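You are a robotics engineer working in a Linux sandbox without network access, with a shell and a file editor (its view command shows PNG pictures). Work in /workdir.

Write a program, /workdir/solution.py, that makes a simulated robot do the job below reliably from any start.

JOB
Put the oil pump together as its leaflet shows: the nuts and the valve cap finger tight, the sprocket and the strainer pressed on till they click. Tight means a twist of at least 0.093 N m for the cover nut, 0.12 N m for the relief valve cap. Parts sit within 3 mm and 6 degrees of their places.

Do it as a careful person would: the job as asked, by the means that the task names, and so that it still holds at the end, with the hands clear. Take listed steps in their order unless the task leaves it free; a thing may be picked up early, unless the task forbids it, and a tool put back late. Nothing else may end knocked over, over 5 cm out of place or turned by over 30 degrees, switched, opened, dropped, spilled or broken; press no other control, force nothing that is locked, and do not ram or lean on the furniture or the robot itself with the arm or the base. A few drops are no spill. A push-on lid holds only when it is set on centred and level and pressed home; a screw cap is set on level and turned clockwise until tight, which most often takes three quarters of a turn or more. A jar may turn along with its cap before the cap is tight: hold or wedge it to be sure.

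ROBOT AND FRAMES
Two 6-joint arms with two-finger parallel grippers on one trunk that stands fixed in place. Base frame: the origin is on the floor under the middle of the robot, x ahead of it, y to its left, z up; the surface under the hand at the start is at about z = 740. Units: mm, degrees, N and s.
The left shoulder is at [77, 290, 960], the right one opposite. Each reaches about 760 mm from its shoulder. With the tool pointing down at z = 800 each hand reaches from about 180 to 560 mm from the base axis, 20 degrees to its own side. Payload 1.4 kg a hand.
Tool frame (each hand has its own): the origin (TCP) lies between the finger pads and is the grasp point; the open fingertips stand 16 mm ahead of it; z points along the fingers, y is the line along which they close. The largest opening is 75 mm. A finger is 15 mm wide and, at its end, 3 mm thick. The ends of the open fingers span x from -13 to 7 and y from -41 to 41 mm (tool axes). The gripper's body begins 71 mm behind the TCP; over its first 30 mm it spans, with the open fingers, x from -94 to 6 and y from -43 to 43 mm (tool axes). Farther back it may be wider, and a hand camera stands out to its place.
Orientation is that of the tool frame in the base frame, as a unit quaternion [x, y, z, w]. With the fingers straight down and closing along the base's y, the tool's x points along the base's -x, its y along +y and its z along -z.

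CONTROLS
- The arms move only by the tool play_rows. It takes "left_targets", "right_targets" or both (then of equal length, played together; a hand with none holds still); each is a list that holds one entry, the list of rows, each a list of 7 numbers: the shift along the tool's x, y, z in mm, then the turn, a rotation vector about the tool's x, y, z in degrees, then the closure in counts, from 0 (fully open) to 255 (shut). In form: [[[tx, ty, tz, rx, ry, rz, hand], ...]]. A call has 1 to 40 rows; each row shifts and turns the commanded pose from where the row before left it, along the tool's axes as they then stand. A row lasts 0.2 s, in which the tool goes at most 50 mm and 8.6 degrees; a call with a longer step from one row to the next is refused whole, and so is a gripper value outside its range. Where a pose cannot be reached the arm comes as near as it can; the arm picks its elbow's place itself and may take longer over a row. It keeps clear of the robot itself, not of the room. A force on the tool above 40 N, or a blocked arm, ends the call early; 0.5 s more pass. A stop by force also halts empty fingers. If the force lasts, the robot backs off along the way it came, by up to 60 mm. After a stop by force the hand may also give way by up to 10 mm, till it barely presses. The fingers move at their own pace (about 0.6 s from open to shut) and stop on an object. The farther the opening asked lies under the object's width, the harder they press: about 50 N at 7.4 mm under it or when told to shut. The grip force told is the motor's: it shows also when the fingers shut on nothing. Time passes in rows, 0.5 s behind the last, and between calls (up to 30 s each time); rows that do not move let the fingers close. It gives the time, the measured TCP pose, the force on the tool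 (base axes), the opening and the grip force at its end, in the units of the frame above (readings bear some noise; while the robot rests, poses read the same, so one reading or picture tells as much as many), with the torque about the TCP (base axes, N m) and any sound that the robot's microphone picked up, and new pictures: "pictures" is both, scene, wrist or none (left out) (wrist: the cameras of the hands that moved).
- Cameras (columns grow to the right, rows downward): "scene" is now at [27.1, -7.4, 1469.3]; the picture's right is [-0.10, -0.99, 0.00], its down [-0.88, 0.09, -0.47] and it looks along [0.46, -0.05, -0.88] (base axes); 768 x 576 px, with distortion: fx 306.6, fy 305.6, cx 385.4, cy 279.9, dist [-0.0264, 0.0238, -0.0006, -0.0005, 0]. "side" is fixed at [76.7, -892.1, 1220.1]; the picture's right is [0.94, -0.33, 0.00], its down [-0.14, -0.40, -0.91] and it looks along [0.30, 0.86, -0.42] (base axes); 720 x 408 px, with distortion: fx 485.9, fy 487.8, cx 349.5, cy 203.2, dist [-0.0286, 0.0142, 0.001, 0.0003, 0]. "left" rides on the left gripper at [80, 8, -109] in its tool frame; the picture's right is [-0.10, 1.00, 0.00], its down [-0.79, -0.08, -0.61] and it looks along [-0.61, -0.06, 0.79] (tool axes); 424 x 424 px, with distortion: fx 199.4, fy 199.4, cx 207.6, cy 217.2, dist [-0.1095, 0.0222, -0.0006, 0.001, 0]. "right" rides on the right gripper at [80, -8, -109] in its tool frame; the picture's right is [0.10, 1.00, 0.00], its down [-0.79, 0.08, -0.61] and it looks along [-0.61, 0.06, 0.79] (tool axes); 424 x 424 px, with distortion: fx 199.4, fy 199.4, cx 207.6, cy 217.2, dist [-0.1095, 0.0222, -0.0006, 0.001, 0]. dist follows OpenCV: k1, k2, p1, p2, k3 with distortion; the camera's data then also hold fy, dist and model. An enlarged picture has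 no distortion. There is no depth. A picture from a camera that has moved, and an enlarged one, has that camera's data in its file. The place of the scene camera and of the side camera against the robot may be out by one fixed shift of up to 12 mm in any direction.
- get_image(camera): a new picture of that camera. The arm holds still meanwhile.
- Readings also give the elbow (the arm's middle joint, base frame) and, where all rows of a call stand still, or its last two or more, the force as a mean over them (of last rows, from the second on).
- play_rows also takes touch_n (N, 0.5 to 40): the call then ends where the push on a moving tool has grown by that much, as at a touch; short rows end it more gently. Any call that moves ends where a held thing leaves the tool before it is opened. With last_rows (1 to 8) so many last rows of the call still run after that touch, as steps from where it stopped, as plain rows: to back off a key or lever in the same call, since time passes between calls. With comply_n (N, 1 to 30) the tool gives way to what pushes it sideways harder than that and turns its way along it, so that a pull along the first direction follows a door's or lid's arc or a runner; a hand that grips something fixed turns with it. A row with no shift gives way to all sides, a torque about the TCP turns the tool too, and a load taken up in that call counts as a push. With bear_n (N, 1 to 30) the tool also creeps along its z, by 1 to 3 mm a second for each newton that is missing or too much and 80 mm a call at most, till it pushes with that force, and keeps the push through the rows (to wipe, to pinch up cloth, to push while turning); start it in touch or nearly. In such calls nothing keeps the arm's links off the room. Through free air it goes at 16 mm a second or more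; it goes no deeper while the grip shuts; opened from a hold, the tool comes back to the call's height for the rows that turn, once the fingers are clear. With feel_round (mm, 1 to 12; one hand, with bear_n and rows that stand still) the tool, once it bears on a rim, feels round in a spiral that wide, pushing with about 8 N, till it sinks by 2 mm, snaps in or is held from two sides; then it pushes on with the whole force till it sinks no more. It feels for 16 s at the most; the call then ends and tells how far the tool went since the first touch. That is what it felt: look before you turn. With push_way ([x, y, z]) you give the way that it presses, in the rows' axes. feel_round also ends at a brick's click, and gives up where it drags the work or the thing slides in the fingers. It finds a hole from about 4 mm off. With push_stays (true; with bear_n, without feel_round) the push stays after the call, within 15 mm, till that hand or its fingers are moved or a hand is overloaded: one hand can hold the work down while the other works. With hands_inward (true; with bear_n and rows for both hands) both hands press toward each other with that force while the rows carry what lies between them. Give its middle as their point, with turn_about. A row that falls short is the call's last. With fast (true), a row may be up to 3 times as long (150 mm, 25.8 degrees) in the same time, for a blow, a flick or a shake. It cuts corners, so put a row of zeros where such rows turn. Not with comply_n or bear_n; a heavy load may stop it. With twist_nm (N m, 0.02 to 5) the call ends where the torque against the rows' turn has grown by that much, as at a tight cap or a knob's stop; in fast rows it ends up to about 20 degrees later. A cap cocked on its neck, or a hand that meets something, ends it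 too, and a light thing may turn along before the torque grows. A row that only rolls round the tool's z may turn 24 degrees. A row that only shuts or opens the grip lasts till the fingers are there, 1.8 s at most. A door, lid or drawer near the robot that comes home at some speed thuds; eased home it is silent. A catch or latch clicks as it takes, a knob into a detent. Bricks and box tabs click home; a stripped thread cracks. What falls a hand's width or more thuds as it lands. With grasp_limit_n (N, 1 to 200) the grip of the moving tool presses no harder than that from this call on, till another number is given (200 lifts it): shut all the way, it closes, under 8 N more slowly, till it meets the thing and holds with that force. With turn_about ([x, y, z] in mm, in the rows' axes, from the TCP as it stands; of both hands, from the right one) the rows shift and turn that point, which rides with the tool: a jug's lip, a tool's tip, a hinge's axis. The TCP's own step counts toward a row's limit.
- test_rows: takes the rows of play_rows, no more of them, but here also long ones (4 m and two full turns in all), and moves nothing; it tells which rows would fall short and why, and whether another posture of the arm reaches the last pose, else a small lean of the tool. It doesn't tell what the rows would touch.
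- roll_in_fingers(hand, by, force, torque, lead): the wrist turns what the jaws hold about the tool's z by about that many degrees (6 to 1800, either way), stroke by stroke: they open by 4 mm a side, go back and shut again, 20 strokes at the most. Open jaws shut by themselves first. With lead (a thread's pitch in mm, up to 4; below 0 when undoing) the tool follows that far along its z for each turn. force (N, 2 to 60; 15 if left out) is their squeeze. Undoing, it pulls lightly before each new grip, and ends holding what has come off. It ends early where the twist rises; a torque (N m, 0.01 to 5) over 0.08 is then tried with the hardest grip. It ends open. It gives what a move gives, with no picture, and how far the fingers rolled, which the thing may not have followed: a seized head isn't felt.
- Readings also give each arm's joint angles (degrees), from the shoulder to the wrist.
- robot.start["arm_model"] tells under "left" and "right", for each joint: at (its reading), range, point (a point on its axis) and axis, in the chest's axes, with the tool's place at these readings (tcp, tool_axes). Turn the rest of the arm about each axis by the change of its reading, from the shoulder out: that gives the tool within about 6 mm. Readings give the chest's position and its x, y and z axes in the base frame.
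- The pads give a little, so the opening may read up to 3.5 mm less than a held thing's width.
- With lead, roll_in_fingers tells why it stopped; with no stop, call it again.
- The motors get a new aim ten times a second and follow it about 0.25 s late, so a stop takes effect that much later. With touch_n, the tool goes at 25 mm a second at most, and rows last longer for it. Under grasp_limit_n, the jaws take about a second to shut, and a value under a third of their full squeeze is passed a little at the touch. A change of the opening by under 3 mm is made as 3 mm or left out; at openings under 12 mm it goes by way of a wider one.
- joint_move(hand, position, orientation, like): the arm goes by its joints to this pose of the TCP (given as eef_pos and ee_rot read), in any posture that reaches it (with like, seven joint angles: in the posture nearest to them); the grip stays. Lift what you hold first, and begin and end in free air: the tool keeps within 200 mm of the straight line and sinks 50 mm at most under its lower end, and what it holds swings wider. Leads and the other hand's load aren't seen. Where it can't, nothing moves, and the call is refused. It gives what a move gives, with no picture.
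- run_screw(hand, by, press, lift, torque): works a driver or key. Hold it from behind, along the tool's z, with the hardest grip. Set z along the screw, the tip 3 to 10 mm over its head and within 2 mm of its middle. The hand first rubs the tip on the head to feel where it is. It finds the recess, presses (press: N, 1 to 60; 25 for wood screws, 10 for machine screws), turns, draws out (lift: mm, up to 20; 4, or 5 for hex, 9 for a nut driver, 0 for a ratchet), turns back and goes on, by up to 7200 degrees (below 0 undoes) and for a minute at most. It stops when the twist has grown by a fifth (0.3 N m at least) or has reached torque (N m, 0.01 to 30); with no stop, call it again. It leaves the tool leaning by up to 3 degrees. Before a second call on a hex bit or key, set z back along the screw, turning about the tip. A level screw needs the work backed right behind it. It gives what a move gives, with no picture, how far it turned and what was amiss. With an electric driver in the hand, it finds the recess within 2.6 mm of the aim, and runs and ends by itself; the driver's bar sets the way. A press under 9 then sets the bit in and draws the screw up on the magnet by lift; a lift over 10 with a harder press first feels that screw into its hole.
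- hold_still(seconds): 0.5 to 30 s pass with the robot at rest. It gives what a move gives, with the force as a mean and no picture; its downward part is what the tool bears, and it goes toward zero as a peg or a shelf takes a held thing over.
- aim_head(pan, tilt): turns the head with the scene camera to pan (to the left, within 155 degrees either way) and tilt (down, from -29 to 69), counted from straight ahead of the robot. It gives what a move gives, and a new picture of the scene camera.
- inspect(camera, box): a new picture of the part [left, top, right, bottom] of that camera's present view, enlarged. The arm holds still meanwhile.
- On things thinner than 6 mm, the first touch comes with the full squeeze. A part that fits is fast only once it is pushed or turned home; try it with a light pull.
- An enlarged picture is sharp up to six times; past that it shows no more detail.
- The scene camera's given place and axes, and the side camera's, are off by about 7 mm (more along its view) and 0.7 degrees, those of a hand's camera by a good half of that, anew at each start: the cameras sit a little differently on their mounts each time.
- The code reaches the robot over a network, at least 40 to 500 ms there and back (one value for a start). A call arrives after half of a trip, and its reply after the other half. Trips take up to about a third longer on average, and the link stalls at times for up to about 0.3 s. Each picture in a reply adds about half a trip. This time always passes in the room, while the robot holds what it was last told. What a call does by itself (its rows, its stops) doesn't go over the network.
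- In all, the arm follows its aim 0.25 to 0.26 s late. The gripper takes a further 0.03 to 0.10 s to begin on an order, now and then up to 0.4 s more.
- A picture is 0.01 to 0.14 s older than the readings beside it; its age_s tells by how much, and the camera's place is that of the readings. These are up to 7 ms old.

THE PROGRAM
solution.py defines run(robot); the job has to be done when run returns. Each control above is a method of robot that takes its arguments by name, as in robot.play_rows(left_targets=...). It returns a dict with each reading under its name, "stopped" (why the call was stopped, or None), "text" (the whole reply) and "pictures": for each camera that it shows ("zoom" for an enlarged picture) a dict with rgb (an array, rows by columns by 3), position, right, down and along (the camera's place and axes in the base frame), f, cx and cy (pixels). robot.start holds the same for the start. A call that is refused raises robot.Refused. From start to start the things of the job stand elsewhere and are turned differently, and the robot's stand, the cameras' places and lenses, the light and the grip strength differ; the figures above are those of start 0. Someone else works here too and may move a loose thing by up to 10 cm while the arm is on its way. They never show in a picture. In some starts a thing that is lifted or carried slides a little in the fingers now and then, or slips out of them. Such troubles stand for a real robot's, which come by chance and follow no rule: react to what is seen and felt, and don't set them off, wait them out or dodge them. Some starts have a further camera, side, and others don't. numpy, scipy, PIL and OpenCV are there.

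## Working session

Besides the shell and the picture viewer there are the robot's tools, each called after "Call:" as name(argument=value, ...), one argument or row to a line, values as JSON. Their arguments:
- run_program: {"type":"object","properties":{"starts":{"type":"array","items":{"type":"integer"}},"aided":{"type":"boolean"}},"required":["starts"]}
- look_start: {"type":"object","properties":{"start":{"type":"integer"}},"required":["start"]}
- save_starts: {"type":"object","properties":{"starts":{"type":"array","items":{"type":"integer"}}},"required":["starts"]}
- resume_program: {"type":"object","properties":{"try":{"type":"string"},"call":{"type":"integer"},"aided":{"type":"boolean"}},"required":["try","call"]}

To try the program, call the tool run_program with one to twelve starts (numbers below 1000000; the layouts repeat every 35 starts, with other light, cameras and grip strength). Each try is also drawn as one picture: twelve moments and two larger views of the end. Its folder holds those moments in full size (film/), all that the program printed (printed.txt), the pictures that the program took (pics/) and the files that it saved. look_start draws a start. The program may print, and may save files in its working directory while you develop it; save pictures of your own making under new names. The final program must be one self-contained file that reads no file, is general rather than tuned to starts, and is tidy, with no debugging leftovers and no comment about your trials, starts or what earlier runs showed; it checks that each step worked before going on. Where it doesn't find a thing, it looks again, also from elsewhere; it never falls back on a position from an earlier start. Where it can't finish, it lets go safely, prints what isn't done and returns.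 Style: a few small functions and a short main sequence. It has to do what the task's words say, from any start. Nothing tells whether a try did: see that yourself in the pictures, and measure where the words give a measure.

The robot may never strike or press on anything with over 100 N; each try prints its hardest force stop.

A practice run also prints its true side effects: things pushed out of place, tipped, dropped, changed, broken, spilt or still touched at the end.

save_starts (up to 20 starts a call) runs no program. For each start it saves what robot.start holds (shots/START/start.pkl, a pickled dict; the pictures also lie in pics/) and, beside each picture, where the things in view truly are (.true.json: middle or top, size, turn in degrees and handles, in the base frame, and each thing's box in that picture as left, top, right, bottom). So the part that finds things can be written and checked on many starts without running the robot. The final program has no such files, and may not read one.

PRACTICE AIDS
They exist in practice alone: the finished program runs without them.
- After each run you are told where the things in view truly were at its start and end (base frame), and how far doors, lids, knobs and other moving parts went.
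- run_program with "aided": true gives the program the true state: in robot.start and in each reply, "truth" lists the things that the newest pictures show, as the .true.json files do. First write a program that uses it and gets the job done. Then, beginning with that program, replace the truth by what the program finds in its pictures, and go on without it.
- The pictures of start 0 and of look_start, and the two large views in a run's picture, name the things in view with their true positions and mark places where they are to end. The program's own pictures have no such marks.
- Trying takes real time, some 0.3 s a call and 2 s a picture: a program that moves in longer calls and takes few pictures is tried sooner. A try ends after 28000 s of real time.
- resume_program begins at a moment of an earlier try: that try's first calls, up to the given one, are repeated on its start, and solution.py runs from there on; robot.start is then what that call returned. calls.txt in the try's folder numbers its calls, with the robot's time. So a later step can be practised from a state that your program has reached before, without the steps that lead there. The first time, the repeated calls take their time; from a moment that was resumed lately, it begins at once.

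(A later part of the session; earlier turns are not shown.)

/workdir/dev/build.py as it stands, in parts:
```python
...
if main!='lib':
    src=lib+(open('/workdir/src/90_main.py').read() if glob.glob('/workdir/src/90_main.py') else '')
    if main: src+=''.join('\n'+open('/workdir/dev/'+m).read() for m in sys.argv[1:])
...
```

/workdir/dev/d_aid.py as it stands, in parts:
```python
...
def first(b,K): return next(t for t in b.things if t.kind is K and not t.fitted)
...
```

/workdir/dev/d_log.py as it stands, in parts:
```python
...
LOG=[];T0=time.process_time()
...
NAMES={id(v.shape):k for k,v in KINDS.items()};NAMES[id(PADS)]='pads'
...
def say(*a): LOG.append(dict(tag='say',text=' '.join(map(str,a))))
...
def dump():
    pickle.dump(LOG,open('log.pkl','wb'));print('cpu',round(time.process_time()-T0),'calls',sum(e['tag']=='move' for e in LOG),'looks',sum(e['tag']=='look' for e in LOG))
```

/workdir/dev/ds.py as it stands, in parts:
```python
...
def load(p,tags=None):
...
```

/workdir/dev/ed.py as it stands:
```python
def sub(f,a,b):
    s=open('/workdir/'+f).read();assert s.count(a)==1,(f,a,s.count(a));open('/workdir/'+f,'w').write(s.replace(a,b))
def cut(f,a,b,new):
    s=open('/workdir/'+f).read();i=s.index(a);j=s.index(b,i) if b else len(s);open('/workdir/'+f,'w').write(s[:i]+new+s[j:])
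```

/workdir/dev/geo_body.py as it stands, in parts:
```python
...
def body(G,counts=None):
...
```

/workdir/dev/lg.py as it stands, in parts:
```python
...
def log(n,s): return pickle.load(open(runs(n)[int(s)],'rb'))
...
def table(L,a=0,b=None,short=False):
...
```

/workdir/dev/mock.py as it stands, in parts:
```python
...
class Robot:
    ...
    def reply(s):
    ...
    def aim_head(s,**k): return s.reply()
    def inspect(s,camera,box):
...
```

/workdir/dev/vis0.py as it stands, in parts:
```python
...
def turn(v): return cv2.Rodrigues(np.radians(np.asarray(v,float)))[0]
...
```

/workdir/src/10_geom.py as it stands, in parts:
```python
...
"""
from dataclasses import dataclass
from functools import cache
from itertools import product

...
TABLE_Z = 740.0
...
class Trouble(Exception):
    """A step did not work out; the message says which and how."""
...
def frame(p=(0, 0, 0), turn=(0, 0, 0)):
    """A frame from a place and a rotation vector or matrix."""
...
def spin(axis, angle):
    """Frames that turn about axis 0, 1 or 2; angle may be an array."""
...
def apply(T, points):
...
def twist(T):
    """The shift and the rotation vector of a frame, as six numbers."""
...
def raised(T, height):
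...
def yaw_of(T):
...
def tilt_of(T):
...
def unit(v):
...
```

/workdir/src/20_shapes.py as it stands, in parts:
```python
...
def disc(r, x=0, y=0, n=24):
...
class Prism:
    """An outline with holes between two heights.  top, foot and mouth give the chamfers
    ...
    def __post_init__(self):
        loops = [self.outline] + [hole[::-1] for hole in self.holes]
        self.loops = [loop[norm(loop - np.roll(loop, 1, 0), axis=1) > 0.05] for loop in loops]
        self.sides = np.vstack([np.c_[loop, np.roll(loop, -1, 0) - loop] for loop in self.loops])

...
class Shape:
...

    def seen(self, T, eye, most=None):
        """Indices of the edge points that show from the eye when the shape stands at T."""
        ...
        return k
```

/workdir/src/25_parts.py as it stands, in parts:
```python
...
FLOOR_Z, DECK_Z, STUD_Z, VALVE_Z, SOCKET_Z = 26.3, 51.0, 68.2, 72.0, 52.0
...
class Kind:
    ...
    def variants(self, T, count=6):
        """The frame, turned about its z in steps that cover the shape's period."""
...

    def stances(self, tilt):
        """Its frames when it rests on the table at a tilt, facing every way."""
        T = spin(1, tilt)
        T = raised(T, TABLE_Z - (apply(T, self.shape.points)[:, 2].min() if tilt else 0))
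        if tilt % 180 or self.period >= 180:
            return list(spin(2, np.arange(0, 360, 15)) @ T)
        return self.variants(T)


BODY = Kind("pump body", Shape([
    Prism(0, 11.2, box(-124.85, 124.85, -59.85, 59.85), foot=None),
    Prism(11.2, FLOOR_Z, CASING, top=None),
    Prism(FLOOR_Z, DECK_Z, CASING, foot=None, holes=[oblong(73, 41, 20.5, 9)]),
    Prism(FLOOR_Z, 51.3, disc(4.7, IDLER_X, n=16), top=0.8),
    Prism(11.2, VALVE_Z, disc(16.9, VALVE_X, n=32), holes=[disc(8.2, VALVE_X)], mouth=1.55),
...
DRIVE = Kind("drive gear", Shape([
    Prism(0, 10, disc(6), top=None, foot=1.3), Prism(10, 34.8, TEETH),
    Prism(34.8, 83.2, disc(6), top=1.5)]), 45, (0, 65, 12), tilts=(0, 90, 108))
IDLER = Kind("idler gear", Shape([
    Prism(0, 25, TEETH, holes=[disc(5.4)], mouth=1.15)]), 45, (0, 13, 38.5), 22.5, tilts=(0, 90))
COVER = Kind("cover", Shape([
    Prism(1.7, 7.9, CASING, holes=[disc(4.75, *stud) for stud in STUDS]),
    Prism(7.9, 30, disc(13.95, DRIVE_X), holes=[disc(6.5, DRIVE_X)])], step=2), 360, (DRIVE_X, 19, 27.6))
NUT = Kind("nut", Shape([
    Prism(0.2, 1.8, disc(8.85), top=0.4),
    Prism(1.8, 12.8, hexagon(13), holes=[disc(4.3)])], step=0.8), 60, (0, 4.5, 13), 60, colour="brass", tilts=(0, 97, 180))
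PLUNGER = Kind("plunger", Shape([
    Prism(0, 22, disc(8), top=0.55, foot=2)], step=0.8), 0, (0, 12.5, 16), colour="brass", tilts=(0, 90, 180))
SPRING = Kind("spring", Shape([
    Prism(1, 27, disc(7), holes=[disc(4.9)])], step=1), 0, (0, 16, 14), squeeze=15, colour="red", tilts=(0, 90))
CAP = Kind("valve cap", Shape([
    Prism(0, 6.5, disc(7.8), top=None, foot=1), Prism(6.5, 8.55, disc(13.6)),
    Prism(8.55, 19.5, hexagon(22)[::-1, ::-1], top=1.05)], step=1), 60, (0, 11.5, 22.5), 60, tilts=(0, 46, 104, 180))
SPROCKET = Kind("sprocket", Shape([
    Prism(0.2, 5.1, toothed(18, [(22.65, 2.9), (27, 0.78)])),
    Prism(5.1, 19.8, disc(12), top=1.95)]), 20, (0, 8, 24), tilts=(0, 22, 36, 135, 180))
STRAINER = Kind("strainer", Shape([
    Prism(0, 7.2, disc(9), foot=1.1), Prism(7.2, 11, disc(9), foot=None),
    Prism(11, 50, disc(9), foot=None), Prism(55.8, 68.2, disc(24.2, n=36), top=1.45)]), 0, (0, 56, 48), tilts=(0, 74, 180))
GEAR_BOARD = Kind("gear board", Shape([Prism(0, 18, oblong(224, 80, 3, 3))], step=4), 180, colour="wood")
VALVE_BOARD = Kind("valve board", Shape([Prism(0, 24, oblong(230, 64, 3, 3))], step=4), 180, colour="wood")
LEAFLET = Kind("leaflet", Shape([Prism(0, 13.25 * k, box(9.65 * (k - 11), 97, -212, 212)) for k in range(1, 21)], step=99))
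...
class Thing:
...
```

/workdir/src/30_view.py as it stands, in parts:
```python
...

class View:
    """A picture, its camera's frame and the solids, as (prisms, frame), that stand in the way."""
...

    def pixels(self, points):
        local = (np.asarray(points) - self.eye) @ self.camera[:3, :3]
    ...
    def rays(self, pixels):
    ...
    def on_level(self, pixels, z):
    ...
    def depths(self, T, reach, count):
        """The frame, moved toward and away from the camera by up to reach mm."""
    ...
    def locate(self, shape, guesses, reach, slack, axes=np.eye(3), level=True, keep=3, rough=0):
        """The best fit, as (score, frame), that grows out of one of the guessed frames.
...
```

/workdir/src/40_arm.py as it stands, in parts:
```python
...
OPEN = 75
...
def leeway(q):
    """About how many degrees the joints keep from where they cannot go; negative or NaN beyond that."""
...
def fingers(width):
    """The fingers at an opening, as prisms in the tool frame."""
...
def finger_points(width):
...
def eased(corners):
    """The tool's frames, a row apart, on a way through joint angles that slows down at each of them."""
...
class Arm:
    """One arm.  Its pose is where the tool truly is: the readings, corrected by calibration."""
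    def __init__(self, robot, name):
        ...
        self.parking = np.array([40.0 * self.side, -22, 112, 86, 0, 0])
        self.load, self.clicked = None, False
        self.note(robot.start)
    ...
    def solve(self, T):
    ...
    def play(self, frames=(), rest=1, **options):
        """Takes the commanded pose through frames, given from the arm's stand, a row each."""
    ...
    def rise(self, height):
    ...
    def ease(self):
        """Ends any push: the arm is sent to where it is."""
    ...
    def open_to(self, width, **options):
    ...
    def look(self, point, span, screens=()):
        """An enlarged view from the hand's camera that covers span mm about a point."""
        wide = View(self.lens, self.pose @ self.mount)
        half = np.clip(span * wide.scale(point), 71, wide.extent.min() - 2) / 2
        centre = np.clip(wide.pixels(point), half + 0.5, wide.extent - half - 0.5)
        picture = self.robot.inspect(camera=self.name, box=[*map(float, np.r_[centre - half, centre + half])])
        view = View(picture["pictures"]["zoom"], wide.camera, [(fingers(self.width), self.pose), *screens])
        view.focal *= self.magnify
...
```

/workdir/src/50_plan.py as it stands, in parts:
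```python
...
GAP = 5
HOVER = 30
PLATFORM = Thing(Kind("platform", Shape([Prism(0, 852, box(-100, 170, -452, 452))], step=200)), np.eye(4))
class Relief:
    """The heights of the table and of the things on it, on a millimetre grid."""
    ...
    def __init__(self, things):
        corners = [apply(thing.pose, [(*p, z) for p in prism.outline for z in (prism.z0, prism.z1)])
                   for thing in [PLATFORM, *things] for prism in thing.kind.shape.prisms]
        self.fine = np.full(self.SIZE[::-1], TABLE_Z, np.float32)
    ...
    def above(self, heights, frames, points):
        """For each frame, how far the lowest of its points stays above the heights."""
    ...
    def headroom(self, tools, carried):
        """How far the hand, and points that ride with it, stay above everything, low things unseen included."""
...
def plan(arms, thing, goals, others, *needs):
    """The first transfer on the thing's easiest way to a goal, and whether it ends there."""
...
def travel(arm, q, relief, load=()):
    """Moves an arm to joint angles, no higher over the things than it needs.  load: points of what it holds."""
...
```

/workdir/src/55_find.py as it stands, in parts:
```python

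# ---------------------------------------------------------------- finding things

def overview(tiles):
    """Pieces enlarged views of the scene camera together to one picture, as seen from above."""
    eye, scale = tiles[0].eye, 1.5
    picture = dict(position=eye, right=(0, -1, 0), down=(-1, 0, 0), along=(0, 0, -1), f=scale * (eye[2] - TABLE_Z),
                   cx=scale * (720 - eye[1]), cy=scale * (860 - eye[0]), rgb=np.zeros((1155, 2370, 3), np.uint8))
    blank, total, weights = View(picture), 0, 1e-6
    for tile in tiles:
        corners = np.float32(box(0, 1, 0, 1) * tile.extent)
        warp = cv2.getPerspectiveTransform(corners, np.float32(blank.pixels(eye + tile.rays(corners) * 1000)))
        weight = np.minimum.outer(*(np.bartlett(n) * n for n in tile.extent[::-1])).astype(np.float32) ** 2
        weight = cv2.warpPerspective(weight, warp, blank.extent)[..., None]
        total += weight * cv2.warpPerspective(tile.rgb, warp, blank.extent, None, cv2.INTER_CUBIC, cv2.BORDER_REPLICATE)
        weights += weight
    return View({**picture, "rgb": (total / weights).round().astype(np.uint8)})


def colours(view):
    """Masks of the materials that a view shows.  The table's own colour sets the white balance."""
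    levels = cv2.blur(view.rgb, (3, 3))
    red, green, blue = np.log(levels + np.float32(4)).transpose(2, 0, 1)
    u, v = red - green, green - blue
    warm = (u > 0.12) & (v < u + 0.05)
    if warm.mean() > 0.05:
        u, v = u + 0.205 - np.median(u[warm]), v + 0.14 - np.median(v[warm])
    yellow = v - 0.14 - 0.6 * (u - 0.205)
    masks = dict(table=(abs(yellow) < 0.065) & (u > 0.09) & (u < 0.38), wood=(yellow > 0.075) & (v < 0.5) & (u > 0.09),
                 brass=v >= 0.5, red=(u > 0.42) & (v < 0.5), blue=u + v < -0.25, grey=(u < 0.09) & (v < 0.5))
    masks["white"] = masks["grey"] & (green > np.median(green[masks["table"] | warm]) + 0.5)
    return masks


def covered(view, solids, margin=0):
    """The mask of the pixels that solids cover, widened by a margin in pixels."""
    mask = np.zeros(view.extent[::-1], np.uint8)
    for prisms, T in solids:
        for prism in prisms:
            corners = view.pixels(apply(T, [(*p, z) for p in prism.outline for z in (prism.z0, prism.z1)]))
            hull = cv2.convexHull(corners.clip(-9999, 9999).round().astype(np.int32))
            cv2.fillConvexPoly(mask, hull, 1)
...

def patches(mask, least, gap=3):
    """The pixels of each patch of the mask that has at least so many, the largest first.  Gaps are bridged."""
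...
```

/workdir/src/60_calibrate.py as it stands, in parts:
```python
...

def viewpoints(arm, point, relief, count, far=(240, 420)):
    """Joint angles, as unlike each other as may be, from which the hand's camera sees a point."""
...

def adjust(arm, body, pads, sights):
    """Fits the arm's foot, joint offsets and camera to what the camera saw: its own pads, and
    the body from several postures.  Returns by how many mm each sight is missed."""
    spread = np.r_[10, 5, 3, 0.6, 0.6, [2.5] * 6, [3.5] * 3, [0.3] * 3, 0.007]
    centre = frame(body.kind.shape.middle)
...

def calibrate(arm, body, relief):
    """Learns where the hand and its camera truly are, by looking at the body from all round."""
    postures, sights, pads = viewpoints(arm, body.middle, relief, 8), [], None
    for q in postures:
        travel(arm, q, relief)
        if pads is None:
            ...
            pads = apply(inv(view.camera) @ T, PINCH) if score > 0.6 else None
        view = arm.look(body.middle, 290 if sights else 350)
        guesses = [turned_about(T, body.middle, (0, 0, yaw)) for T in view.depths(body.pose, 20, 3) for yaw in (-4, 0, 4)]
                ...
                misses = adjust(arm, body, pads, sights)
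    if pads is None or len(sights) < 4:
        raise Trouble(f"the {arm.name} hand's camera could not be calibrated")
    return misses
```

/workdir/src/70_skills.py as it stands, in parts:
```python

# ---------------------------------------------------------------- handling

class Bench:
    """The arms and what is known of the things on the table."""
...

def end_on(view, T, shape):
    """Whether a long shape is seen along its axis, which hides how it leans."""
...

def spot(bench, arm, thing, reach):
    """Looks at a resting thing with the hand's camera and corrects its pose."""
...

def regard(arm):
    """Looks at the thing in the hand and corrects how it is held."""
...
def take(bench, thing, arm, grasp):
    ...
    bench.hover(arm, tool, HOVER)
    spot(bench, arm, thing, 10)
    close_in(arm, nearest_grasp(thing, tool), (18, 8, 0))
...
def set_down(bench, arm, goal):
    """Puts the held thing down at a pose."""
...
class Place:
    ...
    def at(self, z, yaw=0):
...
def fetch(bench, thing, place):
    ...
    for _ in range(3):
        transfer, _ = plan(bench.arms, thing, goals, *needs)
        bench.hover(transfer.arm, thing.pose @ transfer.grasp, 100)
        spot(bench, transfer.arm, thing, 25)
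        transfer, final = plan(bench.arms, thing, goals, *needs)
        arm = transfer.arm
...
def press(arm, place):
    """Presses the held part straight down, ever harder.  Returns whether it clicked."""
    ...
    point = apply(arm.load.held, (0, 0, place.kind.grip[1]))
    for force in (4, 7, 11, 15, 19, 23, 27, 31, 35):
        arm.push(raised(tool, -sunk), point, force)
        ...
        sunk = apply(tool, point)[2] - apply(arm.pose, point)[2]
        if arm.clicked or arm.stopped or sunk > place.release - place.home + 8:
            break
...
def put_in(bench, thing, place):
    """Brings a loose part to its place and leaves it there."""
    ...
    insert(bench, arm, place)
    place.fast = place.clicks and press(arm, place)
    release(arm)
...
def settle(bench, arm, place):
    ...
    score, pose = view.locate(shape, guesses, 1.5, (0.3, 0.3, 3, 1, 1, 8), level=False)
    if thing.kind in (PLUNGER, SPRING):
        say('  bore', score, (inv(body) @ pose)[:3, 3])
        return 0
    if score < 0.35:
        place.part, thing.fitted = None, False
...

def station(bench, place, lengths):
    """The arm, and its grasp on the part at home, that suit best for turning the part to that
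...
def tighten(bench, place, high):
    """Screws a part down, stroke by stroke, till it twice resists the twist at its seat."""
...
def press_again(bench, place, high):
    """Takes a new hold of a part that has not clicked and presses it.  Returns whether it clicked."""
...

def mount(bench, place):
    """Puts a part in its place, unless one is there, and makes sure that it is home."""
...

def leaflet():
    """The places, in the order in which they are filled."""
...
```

View /workdir/dev/v.png

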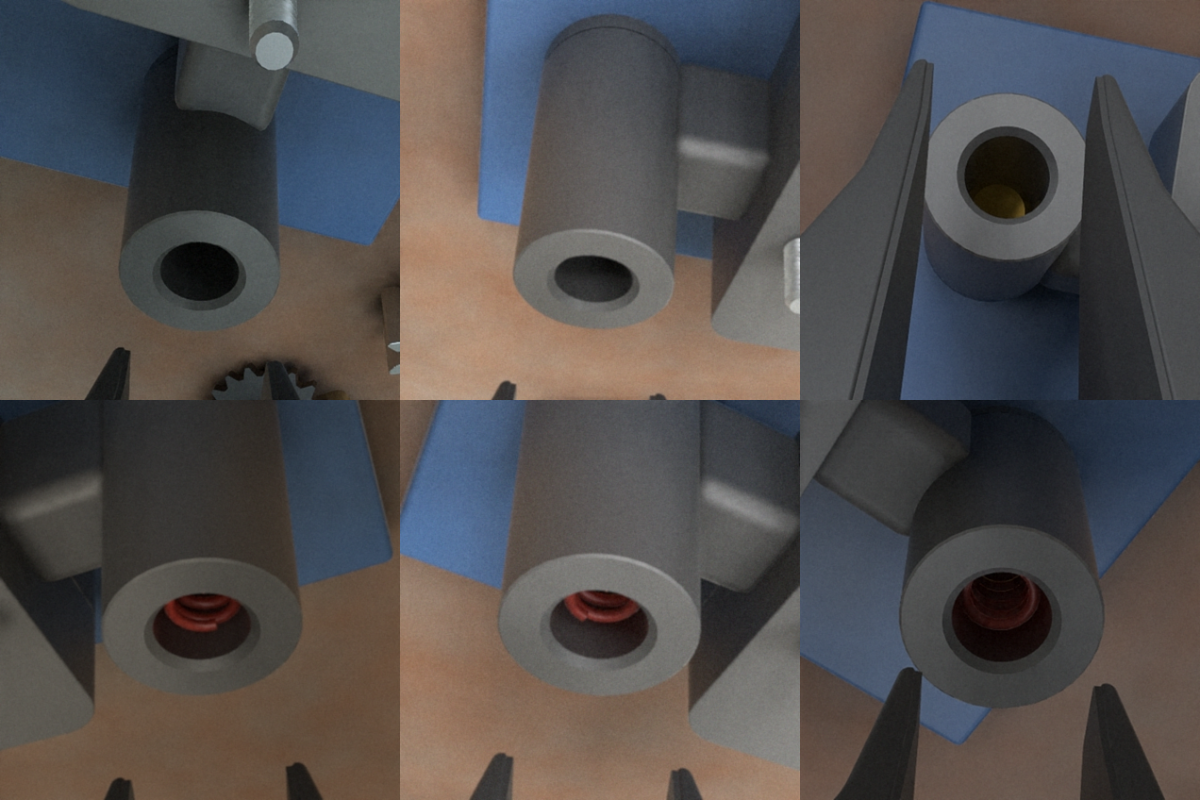

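```bash
cd /workdir/dev; export OPENBLAS_NUM_THREADS=1; python3 - <<'E'
from ed import *
# --- parts
cut('src/25_parts.py','    def stances','\n\nBODY =','''    def stances(self, tilt):
        """Its frames when it rests at a tilt on level 0, facing all ways within half a turn."""
        if tilt % 180 == 0:
            T = raised(spin(1, tilt), self.shape.prisms[-1].z1 * (tilt != 0))
            return self.variants(T) if self.period < 180 else list(spin(2, np.arange(0, 360, 15)) @ T)
        T = max(self.variants(spin(1, tilt), 4), key=self.shape.lowest)
        return list(spin(2, np.arange(0, 180, 15)) @ raised(T, -self.shape.lowest(T)))
''')
sub('src/20_shapes.py','''    def seen(self''','''    def lowest(self, T):
        return apply(T, self.points)[:, 2].min()

    def seen(self''')
# --- view
sub('src/10_geom.py','from functools import cache\n','from functools import cache, cached_property\n')
cut('src/55_find.py','def colours','def covered','')
cut('src/55_find.py','def covered','def patches','')
sub('src/30_view.py','''    def pixels(self, points):''','''    @cached_property
    def colours(self):
        """Masks of the materials in the picture.  The table's own colour sets the white balance."""
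        red, green, blue = np.log(cv2.blur(self.rgb, (3, 3)) + np.float32(4)).transpose(2, 0, 1)
        u, v = red - green, green - blue
        for _ in range(2):
            warm = (u > 0.11) & (u < 0.4) & (v < u + 0.05)
            if warm.mean() > 0.1:
                u, v = u + 0.205 - np.median(u[warm]), v + 0.14 - np.median(v[warm])
        yellow, brass = v - 0.14 - 0.6 * (u - 0.205), v > 0.5
        return dict(table=(abs(yellow) < 0.065) & (u > 0.09) & (u < 0.38), wood=(yellow > 0.075) & (u > 0.09) & ~brass,
                    brass=brass, red=(u > 0.42) & ~brass, blue=u + v < -0.25, grey=(u < 0.09) & ~brass,
                    white=(u < 0.09) & ~brass & (green > np.median(green) + 0.5))

    def covered(self, solids, margin=0):
        """The mask of the pixels that solids cover, widened by a margin in pixels."""
        mask = np.zeros(self.extent[::-1], np.uint8)
        for prisms, T in solids:
            for prism in prisms:
                hull = cv2.convexHull(self.pixels(apply(T, prism.corners)).clip(-9999, 9999).round().astype(np.int32))
                cv2.fillConvexPoly(mask, hull, 1)
                if margin >= 1:
                    cv2.polylines(mask, [hull], True, 1, 2 * int(margin))
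        return mask > 0

    def box(self, point, size):
        """The picture's box of a size, in pixels, that lies about a point as nearly as it can."""
        half = np.minimum(size, self.extent - 2) / 2
        centre = np.clip(self.pixels(point), half + 0.5, self.extent - half - 0.5)
        return [*map(float, np.r_[centre - half, centre + half])]

    def pixels(self, points):''')
sub('src/20_shapes.py','''        self.sides = np.vstack''','''        self.corners = np.array([(*p, z) for p in self.outline for z in (self.z0, self.z1)])
        self.sides = np.vstack''')
sub('src/50_plan.py','''        corners = [apply(thing.pose, [(*p, z) for p in prism.outline for z in (prism.z0, prism.z1)])
                   for thing in [PLATFORM, *things] for prism in thing.kind.shape.prisms]''','''        corners = [apply(thing.pose, prism.corners) for thing in [PLATFORM, *things] for prism in thing.kind.shape.prisms]''')
cut('src/40_arm.py','        half = np.clip(span','        view = View(picture','''        picture = self.robot.inspect(camera=self.name, box=wide.box(point, max(span * wide.scale(point), 71)))
''')
# --- finder
open('/workdir/src/55_find.py','w').write('''

# ---------------------------------------------------------------- finding things

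def stitched(tiles):
    """Pieces enlarged views of one camera together to a picture of the table as seen from above."""
    eye, scale = tiles[0].eye, 1.5
    picture = dict(position=eye, right=(0, -1, 0), down=(-1, 0, 0), along=(0, 0, -1), f=scale * (eye[2] - TABLE_Z),
                   cx=scale * (720 - eye[1]), cy=scale * (860 - eye[0]), rgb=np.zeros((1155, 2370, 3), np.uint8))
    blank, total, weights = View(picture), 0, 1e-6
    for tile in tiles:
        corners = np.float32(box(0, 1, 0, 1) * tile.extent)
        warp = cv2.getPerspectiveTransform(corners, np.float32(blank.pixels(eye + tile.rays(corners) * 1000)))
        weight = np.minimum.outer(*(np.bartlett(n) * n for n in tile.extent[::-1])).astype(np.float32) ** 2
        weight = cv2.warpPerspective(weight, warp, blank.extent)[..., None]
        total += weight * cv2.warpPerspective(tile.rgb, warp, blank.extent, None, cv2.INTER_CUBIC, cv2.BORDER_REPLICATE)
        weights += weight
    return View({**picture, "rgb": (total / weights).round().astype(np.uint8)})


def overview(robot):
    wide = View(robot.aim_head(pan=0, tilt=60)["pictures"]["scene"])
    boxes = [wide.box((x, y, TABLE_Z + 10), wide.extent * wide.focal[0] / 1300)
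             for x in (300, 600) for y in (-660, -330, 0, 330, 600)]
    return stitched([View(robot.inspect(camera="scene", box=part)["pictures"]["zoom"]) for part in boxes])


def patches(mask, least, gap=3):
    """The pixels of each patch of the mask that has at least so many, the largest first.  Gaps are bridged."""
    mask = cv2.morphologyEx(mask.astype(np.uint8), cv2.MORPH_OPEN, np.ones((3, 3)))
    _, labels, boxes, _ = cv2.connectedComponentsWithStats(cv2.dilate(mask, np.ones((gap, gap))))
    labels *= mask
    found = [np.argwhere(labels[y:y + h, x:x + w] == k)[:, ::-1] + (x, y) for k, (x, y, w, h, _) in enumerate(boxes) if k]
    return sorted((pixels for pixels in found if len(pixels) >= least), key=len, reverse=True)


def find_table(view):
    """The outline of the table's top, in pixels, and the mask of it."""
    for pixels in patches(view.colours["table"], 100000)[:1]:
        hull = cv2.convexHull(pixels.astype(np.int32))
        return hull[:, 0], cv2.fillConvexPoly(np.zeros(view.extent[::-1], np.uint8), hull, 1) > 0
    raise Trouble("the table is not found")


def lying_over(view, pixels, z):
    """Two opposite frames on the table that lie along the rectangle which the pixels outline at a height."""
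    corners = cv2.boxPoints(cv2.minAreaRect(np.float32(view.on_level(pixels, TABLE_Z + z)[:, :2])))
    long = max(corners[1] - corners[0], corners[2] - corners[1], key=norm)
    return frame((*corners.mean(0), TABLE_Z)) @ spin(2, np.degrees(np.arctan2(long[1], long[0])) + np.array([0, 180]))


def find_body(view, area, before):
    """The body's pose, found by its blue base.  Unless it was seen before, its height and tilt are fitted too."""
    for pixels in patches(view.colours["blue"] & area, 6000, 65)[:3]:
        ways = lying_over(view, pixels, 8)
        if before is None:
            guesses, slack = [T for way in ways for T in view.depths(way, 15, 3)], (15, 15, 15, 1.5, 1.5, 8)
        else:
            guesses, slack = [way for way in ways if way[:3, 0] @ before[:3, 0] > 0] + [before], RESTING
        score, pose = view.locate(BODY.shape, guesses, 20, slack, keep=6, rough=10)
        if score > (0.4 if before is None else 0.3):
            return pose
    raise Trouble("the pump body is not found")


def find_boards(view, area):
    """The wooden boards."""
    found = []
    for pixels in patches(view.colours["wood"] & area, 6000, 15)[:3]:
        fits = [(*view.locate(kind.shape, lying_over(view, pixels, 15)[:1], 25, RESTING, rough=10), kind)
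                for kind in (GEAR_BOARD, VALVE_BOARD)]
        _, pose, kind = max(fits, key=lambda fit: fit[0])
        found.append(Thing(kind, pose))
    return found


def find_leaflet(view, area):
    """The leaflet, found by its white paper: it stands on the edge that faces the camera."""
    for pixels in patches(view.colours["white"] & area, 20000, 9)[:1]:
        corners = cv2.approxPolyDP(cv2.convexHull(np.float32(view.on_level(pixels, TABLE_Z)[:, :2])), 8, True)[:, 0]
        sides = np.roll(corners, -1, 0) - corners
        inward = sides[:, ::-1] * (-1, 1)
        k = np.argmax((inward * unit(corners + sides / 2 - view.eye[:2])).sum(1))
        near, far = sorted((corners[k], corners[k] + sides[k]), key=lambda corner: abs(corner[1]))
        middle = near + 210 * unit(far - near) + 97 * unit(inward[k])
        return [Thing(LEAFLET, frame((*middle, TABLE_Z), (0, 0, np.degrees(np.arctan2(inward[k, 1], inward[k, 0])))))]
    return []


def likeness(view, kind, pose, area):
    """How well a part at a pose fills a patch of its colour, and no more than that: 1 at best."""
    inside, rim, around = (view.covered([(kind.shape.prisms, pose)], margin * view.scale(pose[:3, 3])) for margin in (0, 1.5, 5))
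    mask, count = view.colours[kind.colour] & area, np.count_nonzero
    return count(mask & inside) / (count(inside) + 1) - count(mask & around & ~rim) / (count(around & ~rim) + 1)


def supports(view, pixel, things):
    """The heights of the broad tops, and of holes in them, on which a part that shows at a pixel may rest."""
    tops = [(thing.pose, prism) for thing in things if thing.kind is not LEAFLET for prism in thing.kind.shape.prisms
            if prism.top is not None and np.ptp(prism.outline, axis=0).min() > 60]
    return [T[2, 3] + prism.z1 - sunk for T, prism in tops for sunk in (0, 9)
            if (abs(apply(inv(T), view.on_level(pixel, T[2, 3] + prism.z1 + 10))[:2]) < prism.outline.max(0) + 10).all()]


def recognise(view, kind, pixel, reach, others, area):
    """How a part that shows within reach mm of a pixel most likely rests: (score, pose).  Past 0.7 it is there."""
    shape, found = kind.shape, []
    tilts = [way * tilt for tilt in kind.tilts for way in ((1, -1) if tilt % 180 else (1,))]
    for tilt, height in product(tilts, [TABLE_Z] + supports(view, pixel, others)):
        guesses = [frame(view.on_level(pixel, middle[2] + height) - middle) @ T
                   for T in kind.stances(tilt) for middle in [apply(T, shape.middle)]]
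        lean, perched = 3 if tilt % 180 else 0.1, height > TABLE_Z
        score, pose = view.locate(shape, guesses, reach, (15, 15, 0.5 + 2 * perched, lean, lean, 15), keep=2)
        found.append((score + likeness(view, kind, pose, area) - 0.04 * perched - abs(tilt) / 2000, pose))
    return max(found, key=lambda found: found[0])


def find_parts(view, wanted, known, area):
    """Looks for the wanted kinds in an area of the view, the clearest first.  Returns the things found."""
    wanted, found, tried = list(wanted), [], {}
    while wanted:
        free, offers = area & ~view.covered([thing.lookalike for thing in known + found], 3), []
        for colour in {kind.colour for kind in wanted}:
            for pixels in patches(view.colours[colour] & free, 60):
                extent = 2 * cv2.minEnclosingCircle(np.float32(pixels))[1] / view.scale(view.on_level(pixels[0], TABLE_Z))
                for kind in {kind for kind in wanted if kind.colour == colour and 0.35 < extent / kind.shape.size < 4}:
                    key, reach = (kind, len(pixels), *pixels[0]), 4 + kind.shape.size / 6 + abs(extent - kind.shape.size) / 2
                    if key not in tried:
                        tried[key] = recognise(view, kind, pixels.mean(0), reach, known, free)
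                    offers.append((*tried[key], kind))
        score, pose, kind = max(offers, key=lambda offer: offer[0], default=(0, None, None))
        if score < 0.7:
            break
        found.append(Thing(kind, pose))
        wanted.remove(kind)
    return found
''')
sub('src/30_view.py','''class View:''','''RESTING = (15, 15, 0.01, 0.01, 0.01, 8)  # how far a thing that stays flat on the table may stray in a fit


class View:''')
# --- calibration
cut('src/60_calibrate.py','def viewpoints','def adjust','''def viewpoints(arm, point, relief, far, clear):
    """Joint angles from which the hand's camera sees a point, and the camera's places from that point."""
    rng, n = np.random.default_rng(0), 6000
    tools = spin(2, rng.uniform(-180, 180, n)) @ spin(1, rng.uniform(140, 210, n)) @ spin(0, rng.uniform(-20, 20, n))
    eyes = -tools[:, :3, :3] @ unit(np.array([-0.42, 0, 0.9])) * rng.uniform(*far, (n, 1))
    tools[:, :3, 3] = point + eyes - tools[:, :3, :3] @ arm.mount[:3, 3]
    q = arm.solve(tools)
    fit = (leeway(q) > 4) & (q[:, 2] > 45) & (q[:, 0] * arm.side < 45 + 60 * (point[0] < 200))
    fit[fit] = relief.headroom(tools[fit], finger_points(OPEN)) > clear
    return q[fit], eyes[fit]


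def varied(q, eyes, count):
    """So many of the viewpoints: near ones, in postures as unlike each other as may be."""
    distance = norm(eyes, axis=1)
    chosen = [q[distance.argmin()]] if len(q) else []
    while 0 < len(chosen) < count:
        apart = np.min([norm((q - other) * (2, 2, 2, 1, 1, 0.6), axis=1) for other in chosen], 0)
        chosen.append(q[(apart - 0.3 * distance).argmax()])
    return sorted(chosen, key=lambda q: q[5])


''')
sub('src/60_calibrate.py','np.r_[10, 5, 3, 0.6','np.r_[14, 12, 3, 0.6')
sub('src/60_calibrate.py','def calibrate(arm, body, relief):','def calibrate(arm, body, things):')
sub('src/60_calibrate.py','''    postures, sights, pads = viewpoints(arm, body.middle, relief, 8), [], None
    for q in postures:
''','''    relief, sights, pads = Relief(things), [], None
    arm.open_to(OPEN)
    postures, eyes = viewpoints(arm, body.middle, relief, (240, 420), 60)
    ahead = arm.tool(postures)[:, 0, 3] > 200
    for q in varied(postures[ahead], eyes[ahead], 8):
''')
sub('src/60_calibrate.py','290 if sights else 350)','290 if sights else 350, [thing.solid for thing in things if thing.fitted])')
sub('src/60_calibrate.py','''    if pads is None or len(sights) < 4:
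        raise Trouble(f"the {arm.name} hand's camera could not be calibrated")
    return misses
''','''    if pads is None or len(sights) < 4 or np.sort(misses)[-2] > 4:
        raise Trouble(f"the {arm.name} hand's camera could not be calibrated")
    arm.calibrated = True
''')
sub('src/40_arm.py','self.load, self.clicked = None, False','self.load, self.clicked, self.calibrated = None, False, False')
# --- bench
cut('src/70_skills.py','\n\n# ---------------------------------------------------------------- handling','def end_on','''

# ---------------------------------------------------------------- the bench

PARTS = (DRIVE, IDLER, COVER, NUT, NUT, NUT, PLUNGER, SPRING, CAP, SPROCKET, STRAINER)


class Bench:
    """The arms and what is known of the table and the things on it."""

    def __init__(self, robot):
        self.robot, self.arms = robot, [Arm(robot, "left"), Arm(robot, "right")]
        self.body, self.things, self.table = None, [], None
        self.correction = np.eye(4)  # of the scene camera's given frame

    def besides(self, thing):
        return [other for other in self.things if other is not thing]

    def screens(self, thing):
        """The solids that may hide some of a thing."""
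        return [other.solid for other in self.besides(thing) if other.kind is not LEAFLET
                and norm(other.middle - thing.middle) < (other.kind.shape.size + thing.kind.shape.size) / 2 + 90]

    def park(self, *arms):
        for arm in arms:
            if abs(arm.q - arm.parking).max() > 3:
                travel(arm, arm.parking, Relief(self.things))

    def move(self, arm, q):
        """Takes an arm to joint angles, once the other is out of its way."""
        self.park(*(other for other in self.arms if other is not arm))
        carried = apply(arm.load.held, arm.load.kind.shape.points[::7]) if arm.load else ()
        travel(arm, q, Relief(self.besides(arm.load)), carried)

    def hover(self, arm, tool, height):
        """Brings the tool over a pose, as near to that height above it as the arm reaches."""
        q = arm.solve(np.array([raised(tool, h) for h in np.linspace(height, height / 4, 10)]))
        if not (leeway(q) > 0).any():
            raise Trouble(f"the {arm.name} arm cannot reach that far")
        self.move(arm, q[np.argmax(leeway(q) > 0)])

    def overlook(self, point, distance):
        """Brings a hand's camera as straight above a point as may be.  Returns its arm."""
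        relief, offers = Relief(self.things), []
        for arm in self.arms:
            postures, eyes = viewpoints(arm, point, relief, (distance, distance + 150), 15)
            costs = norm(eyes[:, :2], axis=1) + eyes[:, 2] / 3 + norm(postures - arm.q, axis=1) / 8
            offers += [(costs.min(), arm, postures[costs.argmin()])] if len(costs) else []
        if not offers:
            raise Trouble("no hand's camera can be brought to see that place")
        _, arm, q = min(offers, key=lambda offer: offer[0])
        arm.open_to(OPEN, rest=int(arm.width < OPEN - 3))
        self.move(arm, q)
        return arm


def place_body(bench, view, area):
    """Finds the body.  At first sight it also sets the scene camera right, for it stands level on the table."""
    pose = find_body(view, area, bench.body and bench.body.pose)
    level = frame((*pose[:2, 3], TABLE_Z), (0, 0, yaw_of(pose)))
    if bench.body is None:
        bench.body, bench.correction = Thing(BODY, level), level @ inv(pose)
        view.camera = bench.correction @ view.camera
    elif norm(twist(inv(bench.body.pose) @ level) * (1, 1, 1, 2, 2, 2)) > 3:
        shift = level @ inv(bench.body.pose)
        for thing in bench.things:
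            if thing.fitted or thing is bench.body:
                thing.pose = shift @ thing.pose
        for arm in bench.arms:
            arm.calibrated = False


def survey(bench):
    """Finds the body and everything around it with the scene camera, with the arms turned aside."""
    bench.park(*bench.arms)
    for arm in bench.arms:
        arm.play(eased([arm.q, arm.parking * (2, 1, 1, 1, 1, 1)]))
    view = overview(bench.robot)
    bench.park(*bench.arms)
    view.camera = bench.correction @ view.camera
    outline, area = find_table(view)
    area &= ~view.covered([PLATFORM.solid], 15)
    place_body(bench, view, area & ~view.covered([thing.solid for thing in find_leaflet(view, area)]))
    leaflets, fitted = find_leaflet(view, area), [thing for thing in bench.things if thing.fitted]
    area &= ~view.covered([thing.solid for thing in leaflets])
    known = [bench.body, *fitted, *find_boards(view, area)]
    view.screens = [thing.solid for thing in (PLATFORM, *known)]
    wanted = list(PARTS)
    for thing in fitted:
        wanted.remove(thing.kind)
    bench.things = leaflets + known + find_parts(view, wanted, known, area)
    bench.table = np.float32(view.on_level(outline, TABLE_Z)[:, :2])


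def unhidden(view, arm, things):
    """The part of a hand camera's view that neither the fingers nor the things may be mistaken in."""
    return ~view.covered([(fingers(arm.width), arm.pose), *(thing.lookalike for thing in things)], 3)


def search(bench, kind):
    """Looks for a part with the hands' cameras: behind the big things first, then all over the table."""
    points = [thing.middle[:2] + 50 * unit(thing.middle[:2]) for thing in bench.things if thing.kind.grip is None]
    points += sorted((np.array(p) for p in product(range(70, 700, 160), range(-800, 801, 160))
                      if cv2.pointPolygonTest(bench.table, p, True) > -60), key=norm)
    for point in points:
        point = np.array([*point, TABLE_Z])
        try:
            arm = bench.overlook(point, 220)
        except Trouble:
            continue
        view = arm.look(point, 260, [thing.solid for thing in bench.things])
        for thing in find_parts(view, [kind], bench.things, unhidden(view, arm, bench.things)):
            bench.things.append(thing)
            return thing
    raise Trouble(f"the {kind.name} is not found")


def examine(bench, thing):
    """Looks closely at how a part rests, and at what stands next to it."""
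    arm, others = bench.overlook(thing.middle, 170 + thing.kind.shape.size / 2), bench.besides(thing)
    view = arm.look(thing.middle, thing.kind.shape.size + 80, bench.screens(thing))
    score, pose = recognise(view, thing.kind, view.pixels(thing.middle), 20, others, unhidden(view, arm, others))
    if score < 0.7:
        raise Trouble(f"the {thing.kind.name} is not where it was")
    thing.pose = pose
    for other in others:
        if other.kind not in (BODY, LEAFLET) and not other.fitted:
            view.screens[1:] = bench.screens(other)
            score, pose = view.locate(other.kind.shape, [other.pose], 6, (3, 3, 0.01, 0.01, 0.01, 1), keep=1)
            other.pose = pose if score > 0.4 else other.pose


# ---------------------------------------------------------------- handling

''')
cut('src/70_skills.py','def spot','def regard','''def spot(bench, arm, thing):
    """Corrects a resting thing's pose to where the hand's camera sees it from here."""
    shape = thing.kind.shape
    view = arm.look(thing.middle, shape.size + 20, bench.screens(thing))
    upright = abs(thing.pose[2, 2]) > 0.998
    fixed = not upright and end_on(view, thing.pose, shape)
    lean = 0.2 if upright or fixed else 3
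    score, pose = view.locate(shape, thing.kind.variants(thing.pose), 10, (15, 15, 1, lean, lean, 0.2 if fixed else 15))
    if score < 0.36:
        raise Trouble(f"the {thing.kind.name} is not where it was")
    thing.pose = pose


''')
sub('src/70_skills.py','spot(bench, arm, thing, 10)','spot(bench, arm, thing)')
sub('src/70_skills.py','''        transfer, _ = plan(bench.arms, thing, goals, *needs)
        bench.hover(transfer.arm, thing.pose @ transfer.grasp, 100)
        spot(bench, transfer.arm, thing, 25)
''','''        examine(bench, thing)
''')
sub('src/70_skills.py','for force in (4, 7, 11, 15, 19, 23, 27, 31, 35):','for force in range(4, 33, 4):')
sub('src/70_skills.py','sunk > place.release - place.home + 8','sunk > place.release - place.home + 4 + 0.35 * force')
sub('src/70_skills.py','place.fast = place.clicks and press(arm, place)','place.fast = place.clicks and tilt_of(arm.pose) > 148 and press(arm, place)')
sub('src/70_skills.py','''    if thing.kind in (PLUNGER, SPRING):
        say('  bore', score, (inv(body) @ pose)[:3, 3])
        return 0
''','')
sub('src/70_skills.py','''def station(''','''def in_bore(bench, place):
    """Whether the part's colour shows down in the valve's bore."""
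    mouth = bench.body.pose @ place.at(VALVE_Z)
    view = bench.overlook(mouth[:3, 3], 170).look(mouth[:3, 3], 150)
    bore = view.covered([([Prism(0, 0.1, disc(11))], mouth)])
    return view.colours[place.kind.colour][bore].mean() > 0.05


def station(''')
cut('src/70_skills.py','def mount','def leaflet','''def choose(bench, place):
    """A loose part for a place: the nearest of its kind."""
    if place.kind is IDLER:
        drive = next(thing for thing in bench.things if thing.kind is DRIVE)
        place.yaw = 22.5 - yaw_of(inv(bench.body.pose) @ drive.pose)
    loose = [thing for thing in bench.things if thing.kind is place.kind and not thing.fitted]
    return min(loose or [search(bench, place.kind)], key=lambda thing: norm(thing.middle - bench.body.middle))


def mount(bench, place):
    """Puts a part in its place, unless one is there, and makes sure that it is home."""
    arm = None if place.part else put_in(bench, choose(bench, place), place)
    if place.kind in (PLUNGER, SPRING):
        place.fast = in_bore(bench, place)
        place.part.fitted, place.part = place.fast, place.part if place.fast else None
    else:
        if arm is None:
            arm, tool, _ = station(bench, place, (0,))
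            bench.hover(arm, tool, HOVER + 10)
        high = settle(bench, arm, place)
        if place.lead:
            place.fast = tighten(bench, place, high)
        elif place.clicks:
            place.fast = place.fast or press_again(bench, place, high)
        else:
            place.fast = high < 2.5
    if not place.fast:
        raise Trouble(f"the {place.kind.name} is not home")


''')
open('/workdir/src/70_skills.py','a').write('\n')
open('/workdir/src/90_main.py','w').write('''

# ---------------------------------------------------------------- the job

def clear_hands(bench):
    """After trouble: ends any push, puts back what a hand carries, and lifts the hands clear."""
    for arm in bench.arms:
        if abs(arm.q - arm.parking).max() > 5 or arm.load:
            arm.ease()
            if arm.load and arm.width > 4 and not arm.load.fitted:
                with suppress(Trouble):
                    arm.rise(10)
                    set_down(bench, arm, arm.load.origin)
            arm.load = None
            arm.open_to(arm.width + 2 * GAP)
            with suppress(Trouble):
                arm.rise(HOVER)


def prepare(bench):
    """Looks the table over, and calibrates the arms that need it."""
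    survey(bench)
    for arm in bench.arms:
        if not arm.calibrated:
            calibrate(arm, bench.body, bench.things)
            bench.park(arm)


def fill(bench, place):
    """Fills a place.  After trouble it looks at everything anew and tries again.  Returns whether it worked."""
    for attempt in range(6):
        try:
            if attempt or bench.body is None:
                prepare(bench)
            mount(bench, place)
            return True
        except (Trouble, bench.robot.Refused) as trouble:
            print(f"Attempt {attempt + 1} at the {place.kind.name}: {trouble}.")
            with suppress(Trouble, bench.robot.Refused):
                clear_hands(bench)
    return False


def run(robot):
    bench, places = Bench(robot), leaflet()
    for place in places:
        if not fill(bench, place):
            break
    with suppress(Trouble, robot.Refused):
        bench.park(*bench.arms)
    undone = [place.kind.name for place in places if not place.fast]
    print(f"Not done: {', '.join(undone)}." if undone else "The oil pump is assembled.")
''')
sub('src/10_geom.py','from dataclasses','from contextlib import suppress\nfrom dataclasses')
E
cat > d_run.py <<'E'
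B=[];_run=run;_print=print
def print(*a): say('PRINT',*a);_print(*a)
def status(b,arm,label):
    thing=arm.load;P=inv(b.body.pose)@arm.pose@thing.held;r=arm.reply
    say(f"  {label}: at",P[:3,3],'tilt %.1f'%tilt_of(P),'yaw %.0f'%yaw_of(P),'F',r[arm.name+'_force'],'Mz',r[arm.name+'_wrist_torque'][2],'w',arm.width,'lag %.1f'%arm.lag,(arm.stopped or '')[:40],r.get('heard') or '')
_settle=settle
def settle(b,arm,place):
    h=_settle(b,arm,place);say('  seen %.2f'%[e for e in LOG if e['tag']=='look'][-1]['fits'][0][2],'high %.1f'%h,twist(inv(b.body.pose)@place.part.pose));return h
_overview=overview
def overview(robot):
    v=_overview(robot);LOG.append(dict(tag='overview',jpg=cv2.imencode('.jpg',v.rgb,[cv2.IMWRITE_JPEG_QUALITY,97,cv2.IMWRITE_JPEG_SAMPLING_FACTOR,cv2.IMWRITE_JPEG_SAMPLING_FACTOR_444])[1],camera=v.camera,focal=v.focal,centre=v.centre));return v
def state(b): return dict(tag='bench',body=b.body.pose,things=[(t.kind.name,t.pose,t.fitted) for t in b.things],correction=b.correction,table=b.table,arms=[(a.foot,a.offsets,a.mount,a.magnify) for a in b.arms])
_survey=survey
def survey(b):
    B[:]=[b];_survey(b);LOG.append(state(b));say('survey',len([t for t in b.things if t.kind.grip]),'parts',[f'{t.kind.name} {tilt_of(t.pose):.0f}' for t in b.things if tilt_of(t.pose)>5])
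_adjust=adjust
def adjust(arm,*a): arm.misses=_adjust(arm,*a);return arm.misses
_calibrate=calibrate
def calibrate(a,*x):
    try: _calibrate(a,*x)
    finally: say(a.name,'cal',getattr(a,'misses',None),'foot',(a.foot-a.stand)[:3,3],'off',a.offsets,'mag %.4f'%a.magnify)
_recognise=recognise
def recognise(v,kind,*a):
    r=_recognise(v,kind,*a)
    if hasattr(v,'entry'): v.entry['fits']=[(NAMES[id(kind.shape)],r[1],*r)];say('  recognised',kind.name,'%.2f'%r[0],r[1][:3,3],'tilt %.0f'%tilt_of(r[1]),'low %.1f'%kind.shape.lowest(r[1]))
    return r
_examine=examine
def examine(b,t):
    p=t.middle;_examine(b,t);say('  moved by',t.middle-p);LOG.append(state(b))
_mount=mount
def mount(b,place): say('>>',place.kind.name,'t',max(a.reply['time_s'] for a in b.arms));_mount(b,place)
def run(robot):
    try: _run(robot)
    except Exception: print('Trace',traceback.format_exc()[-900:])
    finally: dump()
E
sed -i "s/print('cpu'/_print('cpu'/" d_log.py; python3 build.py d_log.py d_run.py; python3 build.py lib; cat says.py lg.py
```

```text
from lg import *
for s in [int(x) for x in sys.argv[2:]] or runs(sys.argv[1]):
    print('=====',s)
    for i,e in enumerate(log(sys.argv[1],s)):
        if e['tag']=='say': print(i,e['text'][:260])
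from lib import *
import sys,pickle,glob
sys.path.insert(0,'/workdir/dev')
from mont import mont
np.set_printoptions(precision=1,suppress=True,linewidth=200)
KINDS={'oil pump body':BODY,'drive gear':DRIVE,'idler gear':IDLER,'pump cover':COVER,'relief plunger':PLUNGER,'relief spring':SPRING,'cover nut':NUT,'drive sprocket':SPROCKET,'relief valve cap':CAP,'pickup strainer':STRAINER,'gear board':GEAR_BOARD,'valve board':VALVE_BOARD}
SH={k:v.shape for k,v in KINDS.items()};SH['pads']=PADS
def runs(n): return {int(p.split('start')[1].split('/')[0]):p for p in sorted(glob.glob(f'/workdir/runs/{int(n):03d}_start*/log.pkl'))}
def log(n,s): return pickle.load(open(runs(n)[int(s)],'rb'))
def view(e):
    C=e['camera'];v=View(dict(rgb=cv2.imdecode(e['jpg'],1),right=C[:3,0],down=C[:3,1],along=C[:3,2],position=C[:3,3],f=e['focal'][0],fy=e['focal'][1],cx=e['centre'][0],cy=e['centre'][1]),C)
    v.screens=[(SH[n].prisms if n else fingers(e['w']),T) for n,T in e['screens'] if n or 'pose' in e];return v
def overlay(e,size=424,raw=False,guess=False):
    v=view(e);k=size/v.rgb.shape[1];im=cv2.resize(v.rgb,None,fx=k,fy=k,interpolation=cv2.INTER_CUBIC)
    for name,G,sc,T in [] if raw else e['fits']:
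        if name not in SH: continue
        if name=='pads': v.screens=[]
        for P,col in [(G,(255,0,255))]*guess+[(T,(0,255,0))]:
            for p in v.trace(SH[name],P,500)[1]: cv2.circle(im,tuple(int(round(c)) for c in ((p+.5)*k-.5)*8),4,col,-1,cv2.LINE_AA,3)
    return im
def looks(L,idx,cols=4,size=424,**k):
    mont([overlay(L[i],size,**k) for i in idx],cols,'/workdir/dev/v.png',None,[f"{i} {L[i]['by'][-1]} "+' '.join(f"{f[2]:.2f}" for f in L[i]['fits']) for i in idx])
def table(L,a=0,b=None,short=False):
    for i,e in list(enumerate(L))[a:b]:
        if e['tag']=='say': print(i,e['text'])
        elif e['tag']=='look': print(i,'LOOK',e['by'][-1],[(f[0],round(f[2],2),str(twist(frame(-apply(f[1],SH[f[0]].middle))@f[3]@inv(f[1])@frame(apply(f[1],SH[f[0]].middle))))) for f in e['fits'] if f[0] in SH][:3])
        elif e['tag']=='move' and not short: print(i,e['hand'][0],'/'.join(x for x in e['by'][-5:] if x not in('play','follow','note'))[-24:],apply(e['pose'],PINCH),*(('err',apply(e['pose'],PINCH)-apply(e['wantpose'],PINCH)) if 'wantpose' in e else ()),'F',np.array(e['F']),'Mz',e['M'][2],'w',e['w'],(e['stopped'] or '')[:90],e['extra'] or '')
if __name__=='__main__':
    L=log(sys.argv[2],sys.argv[3]);A=[int(x) for x in sys.argv[4:]]
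    if sys.argv[1]=='t': table(L,*A)
    elif sys.argv[1]=='s': table(L,*A,short=True)
    else:
        idx=[i for i,e in list(enumerate(L))[slice(*A) if len(A)==2 else slice(None)] if e['tag']=='look'] if len(A) in(0,2) else A
        looks(L,idx,cols=min(len(idx),5 if len(idx)>8 else 4),size=380 if len(idx)>8 else 424,raw=sys.argv[1]=='r',guess=sys.argv[1]=='g')
```

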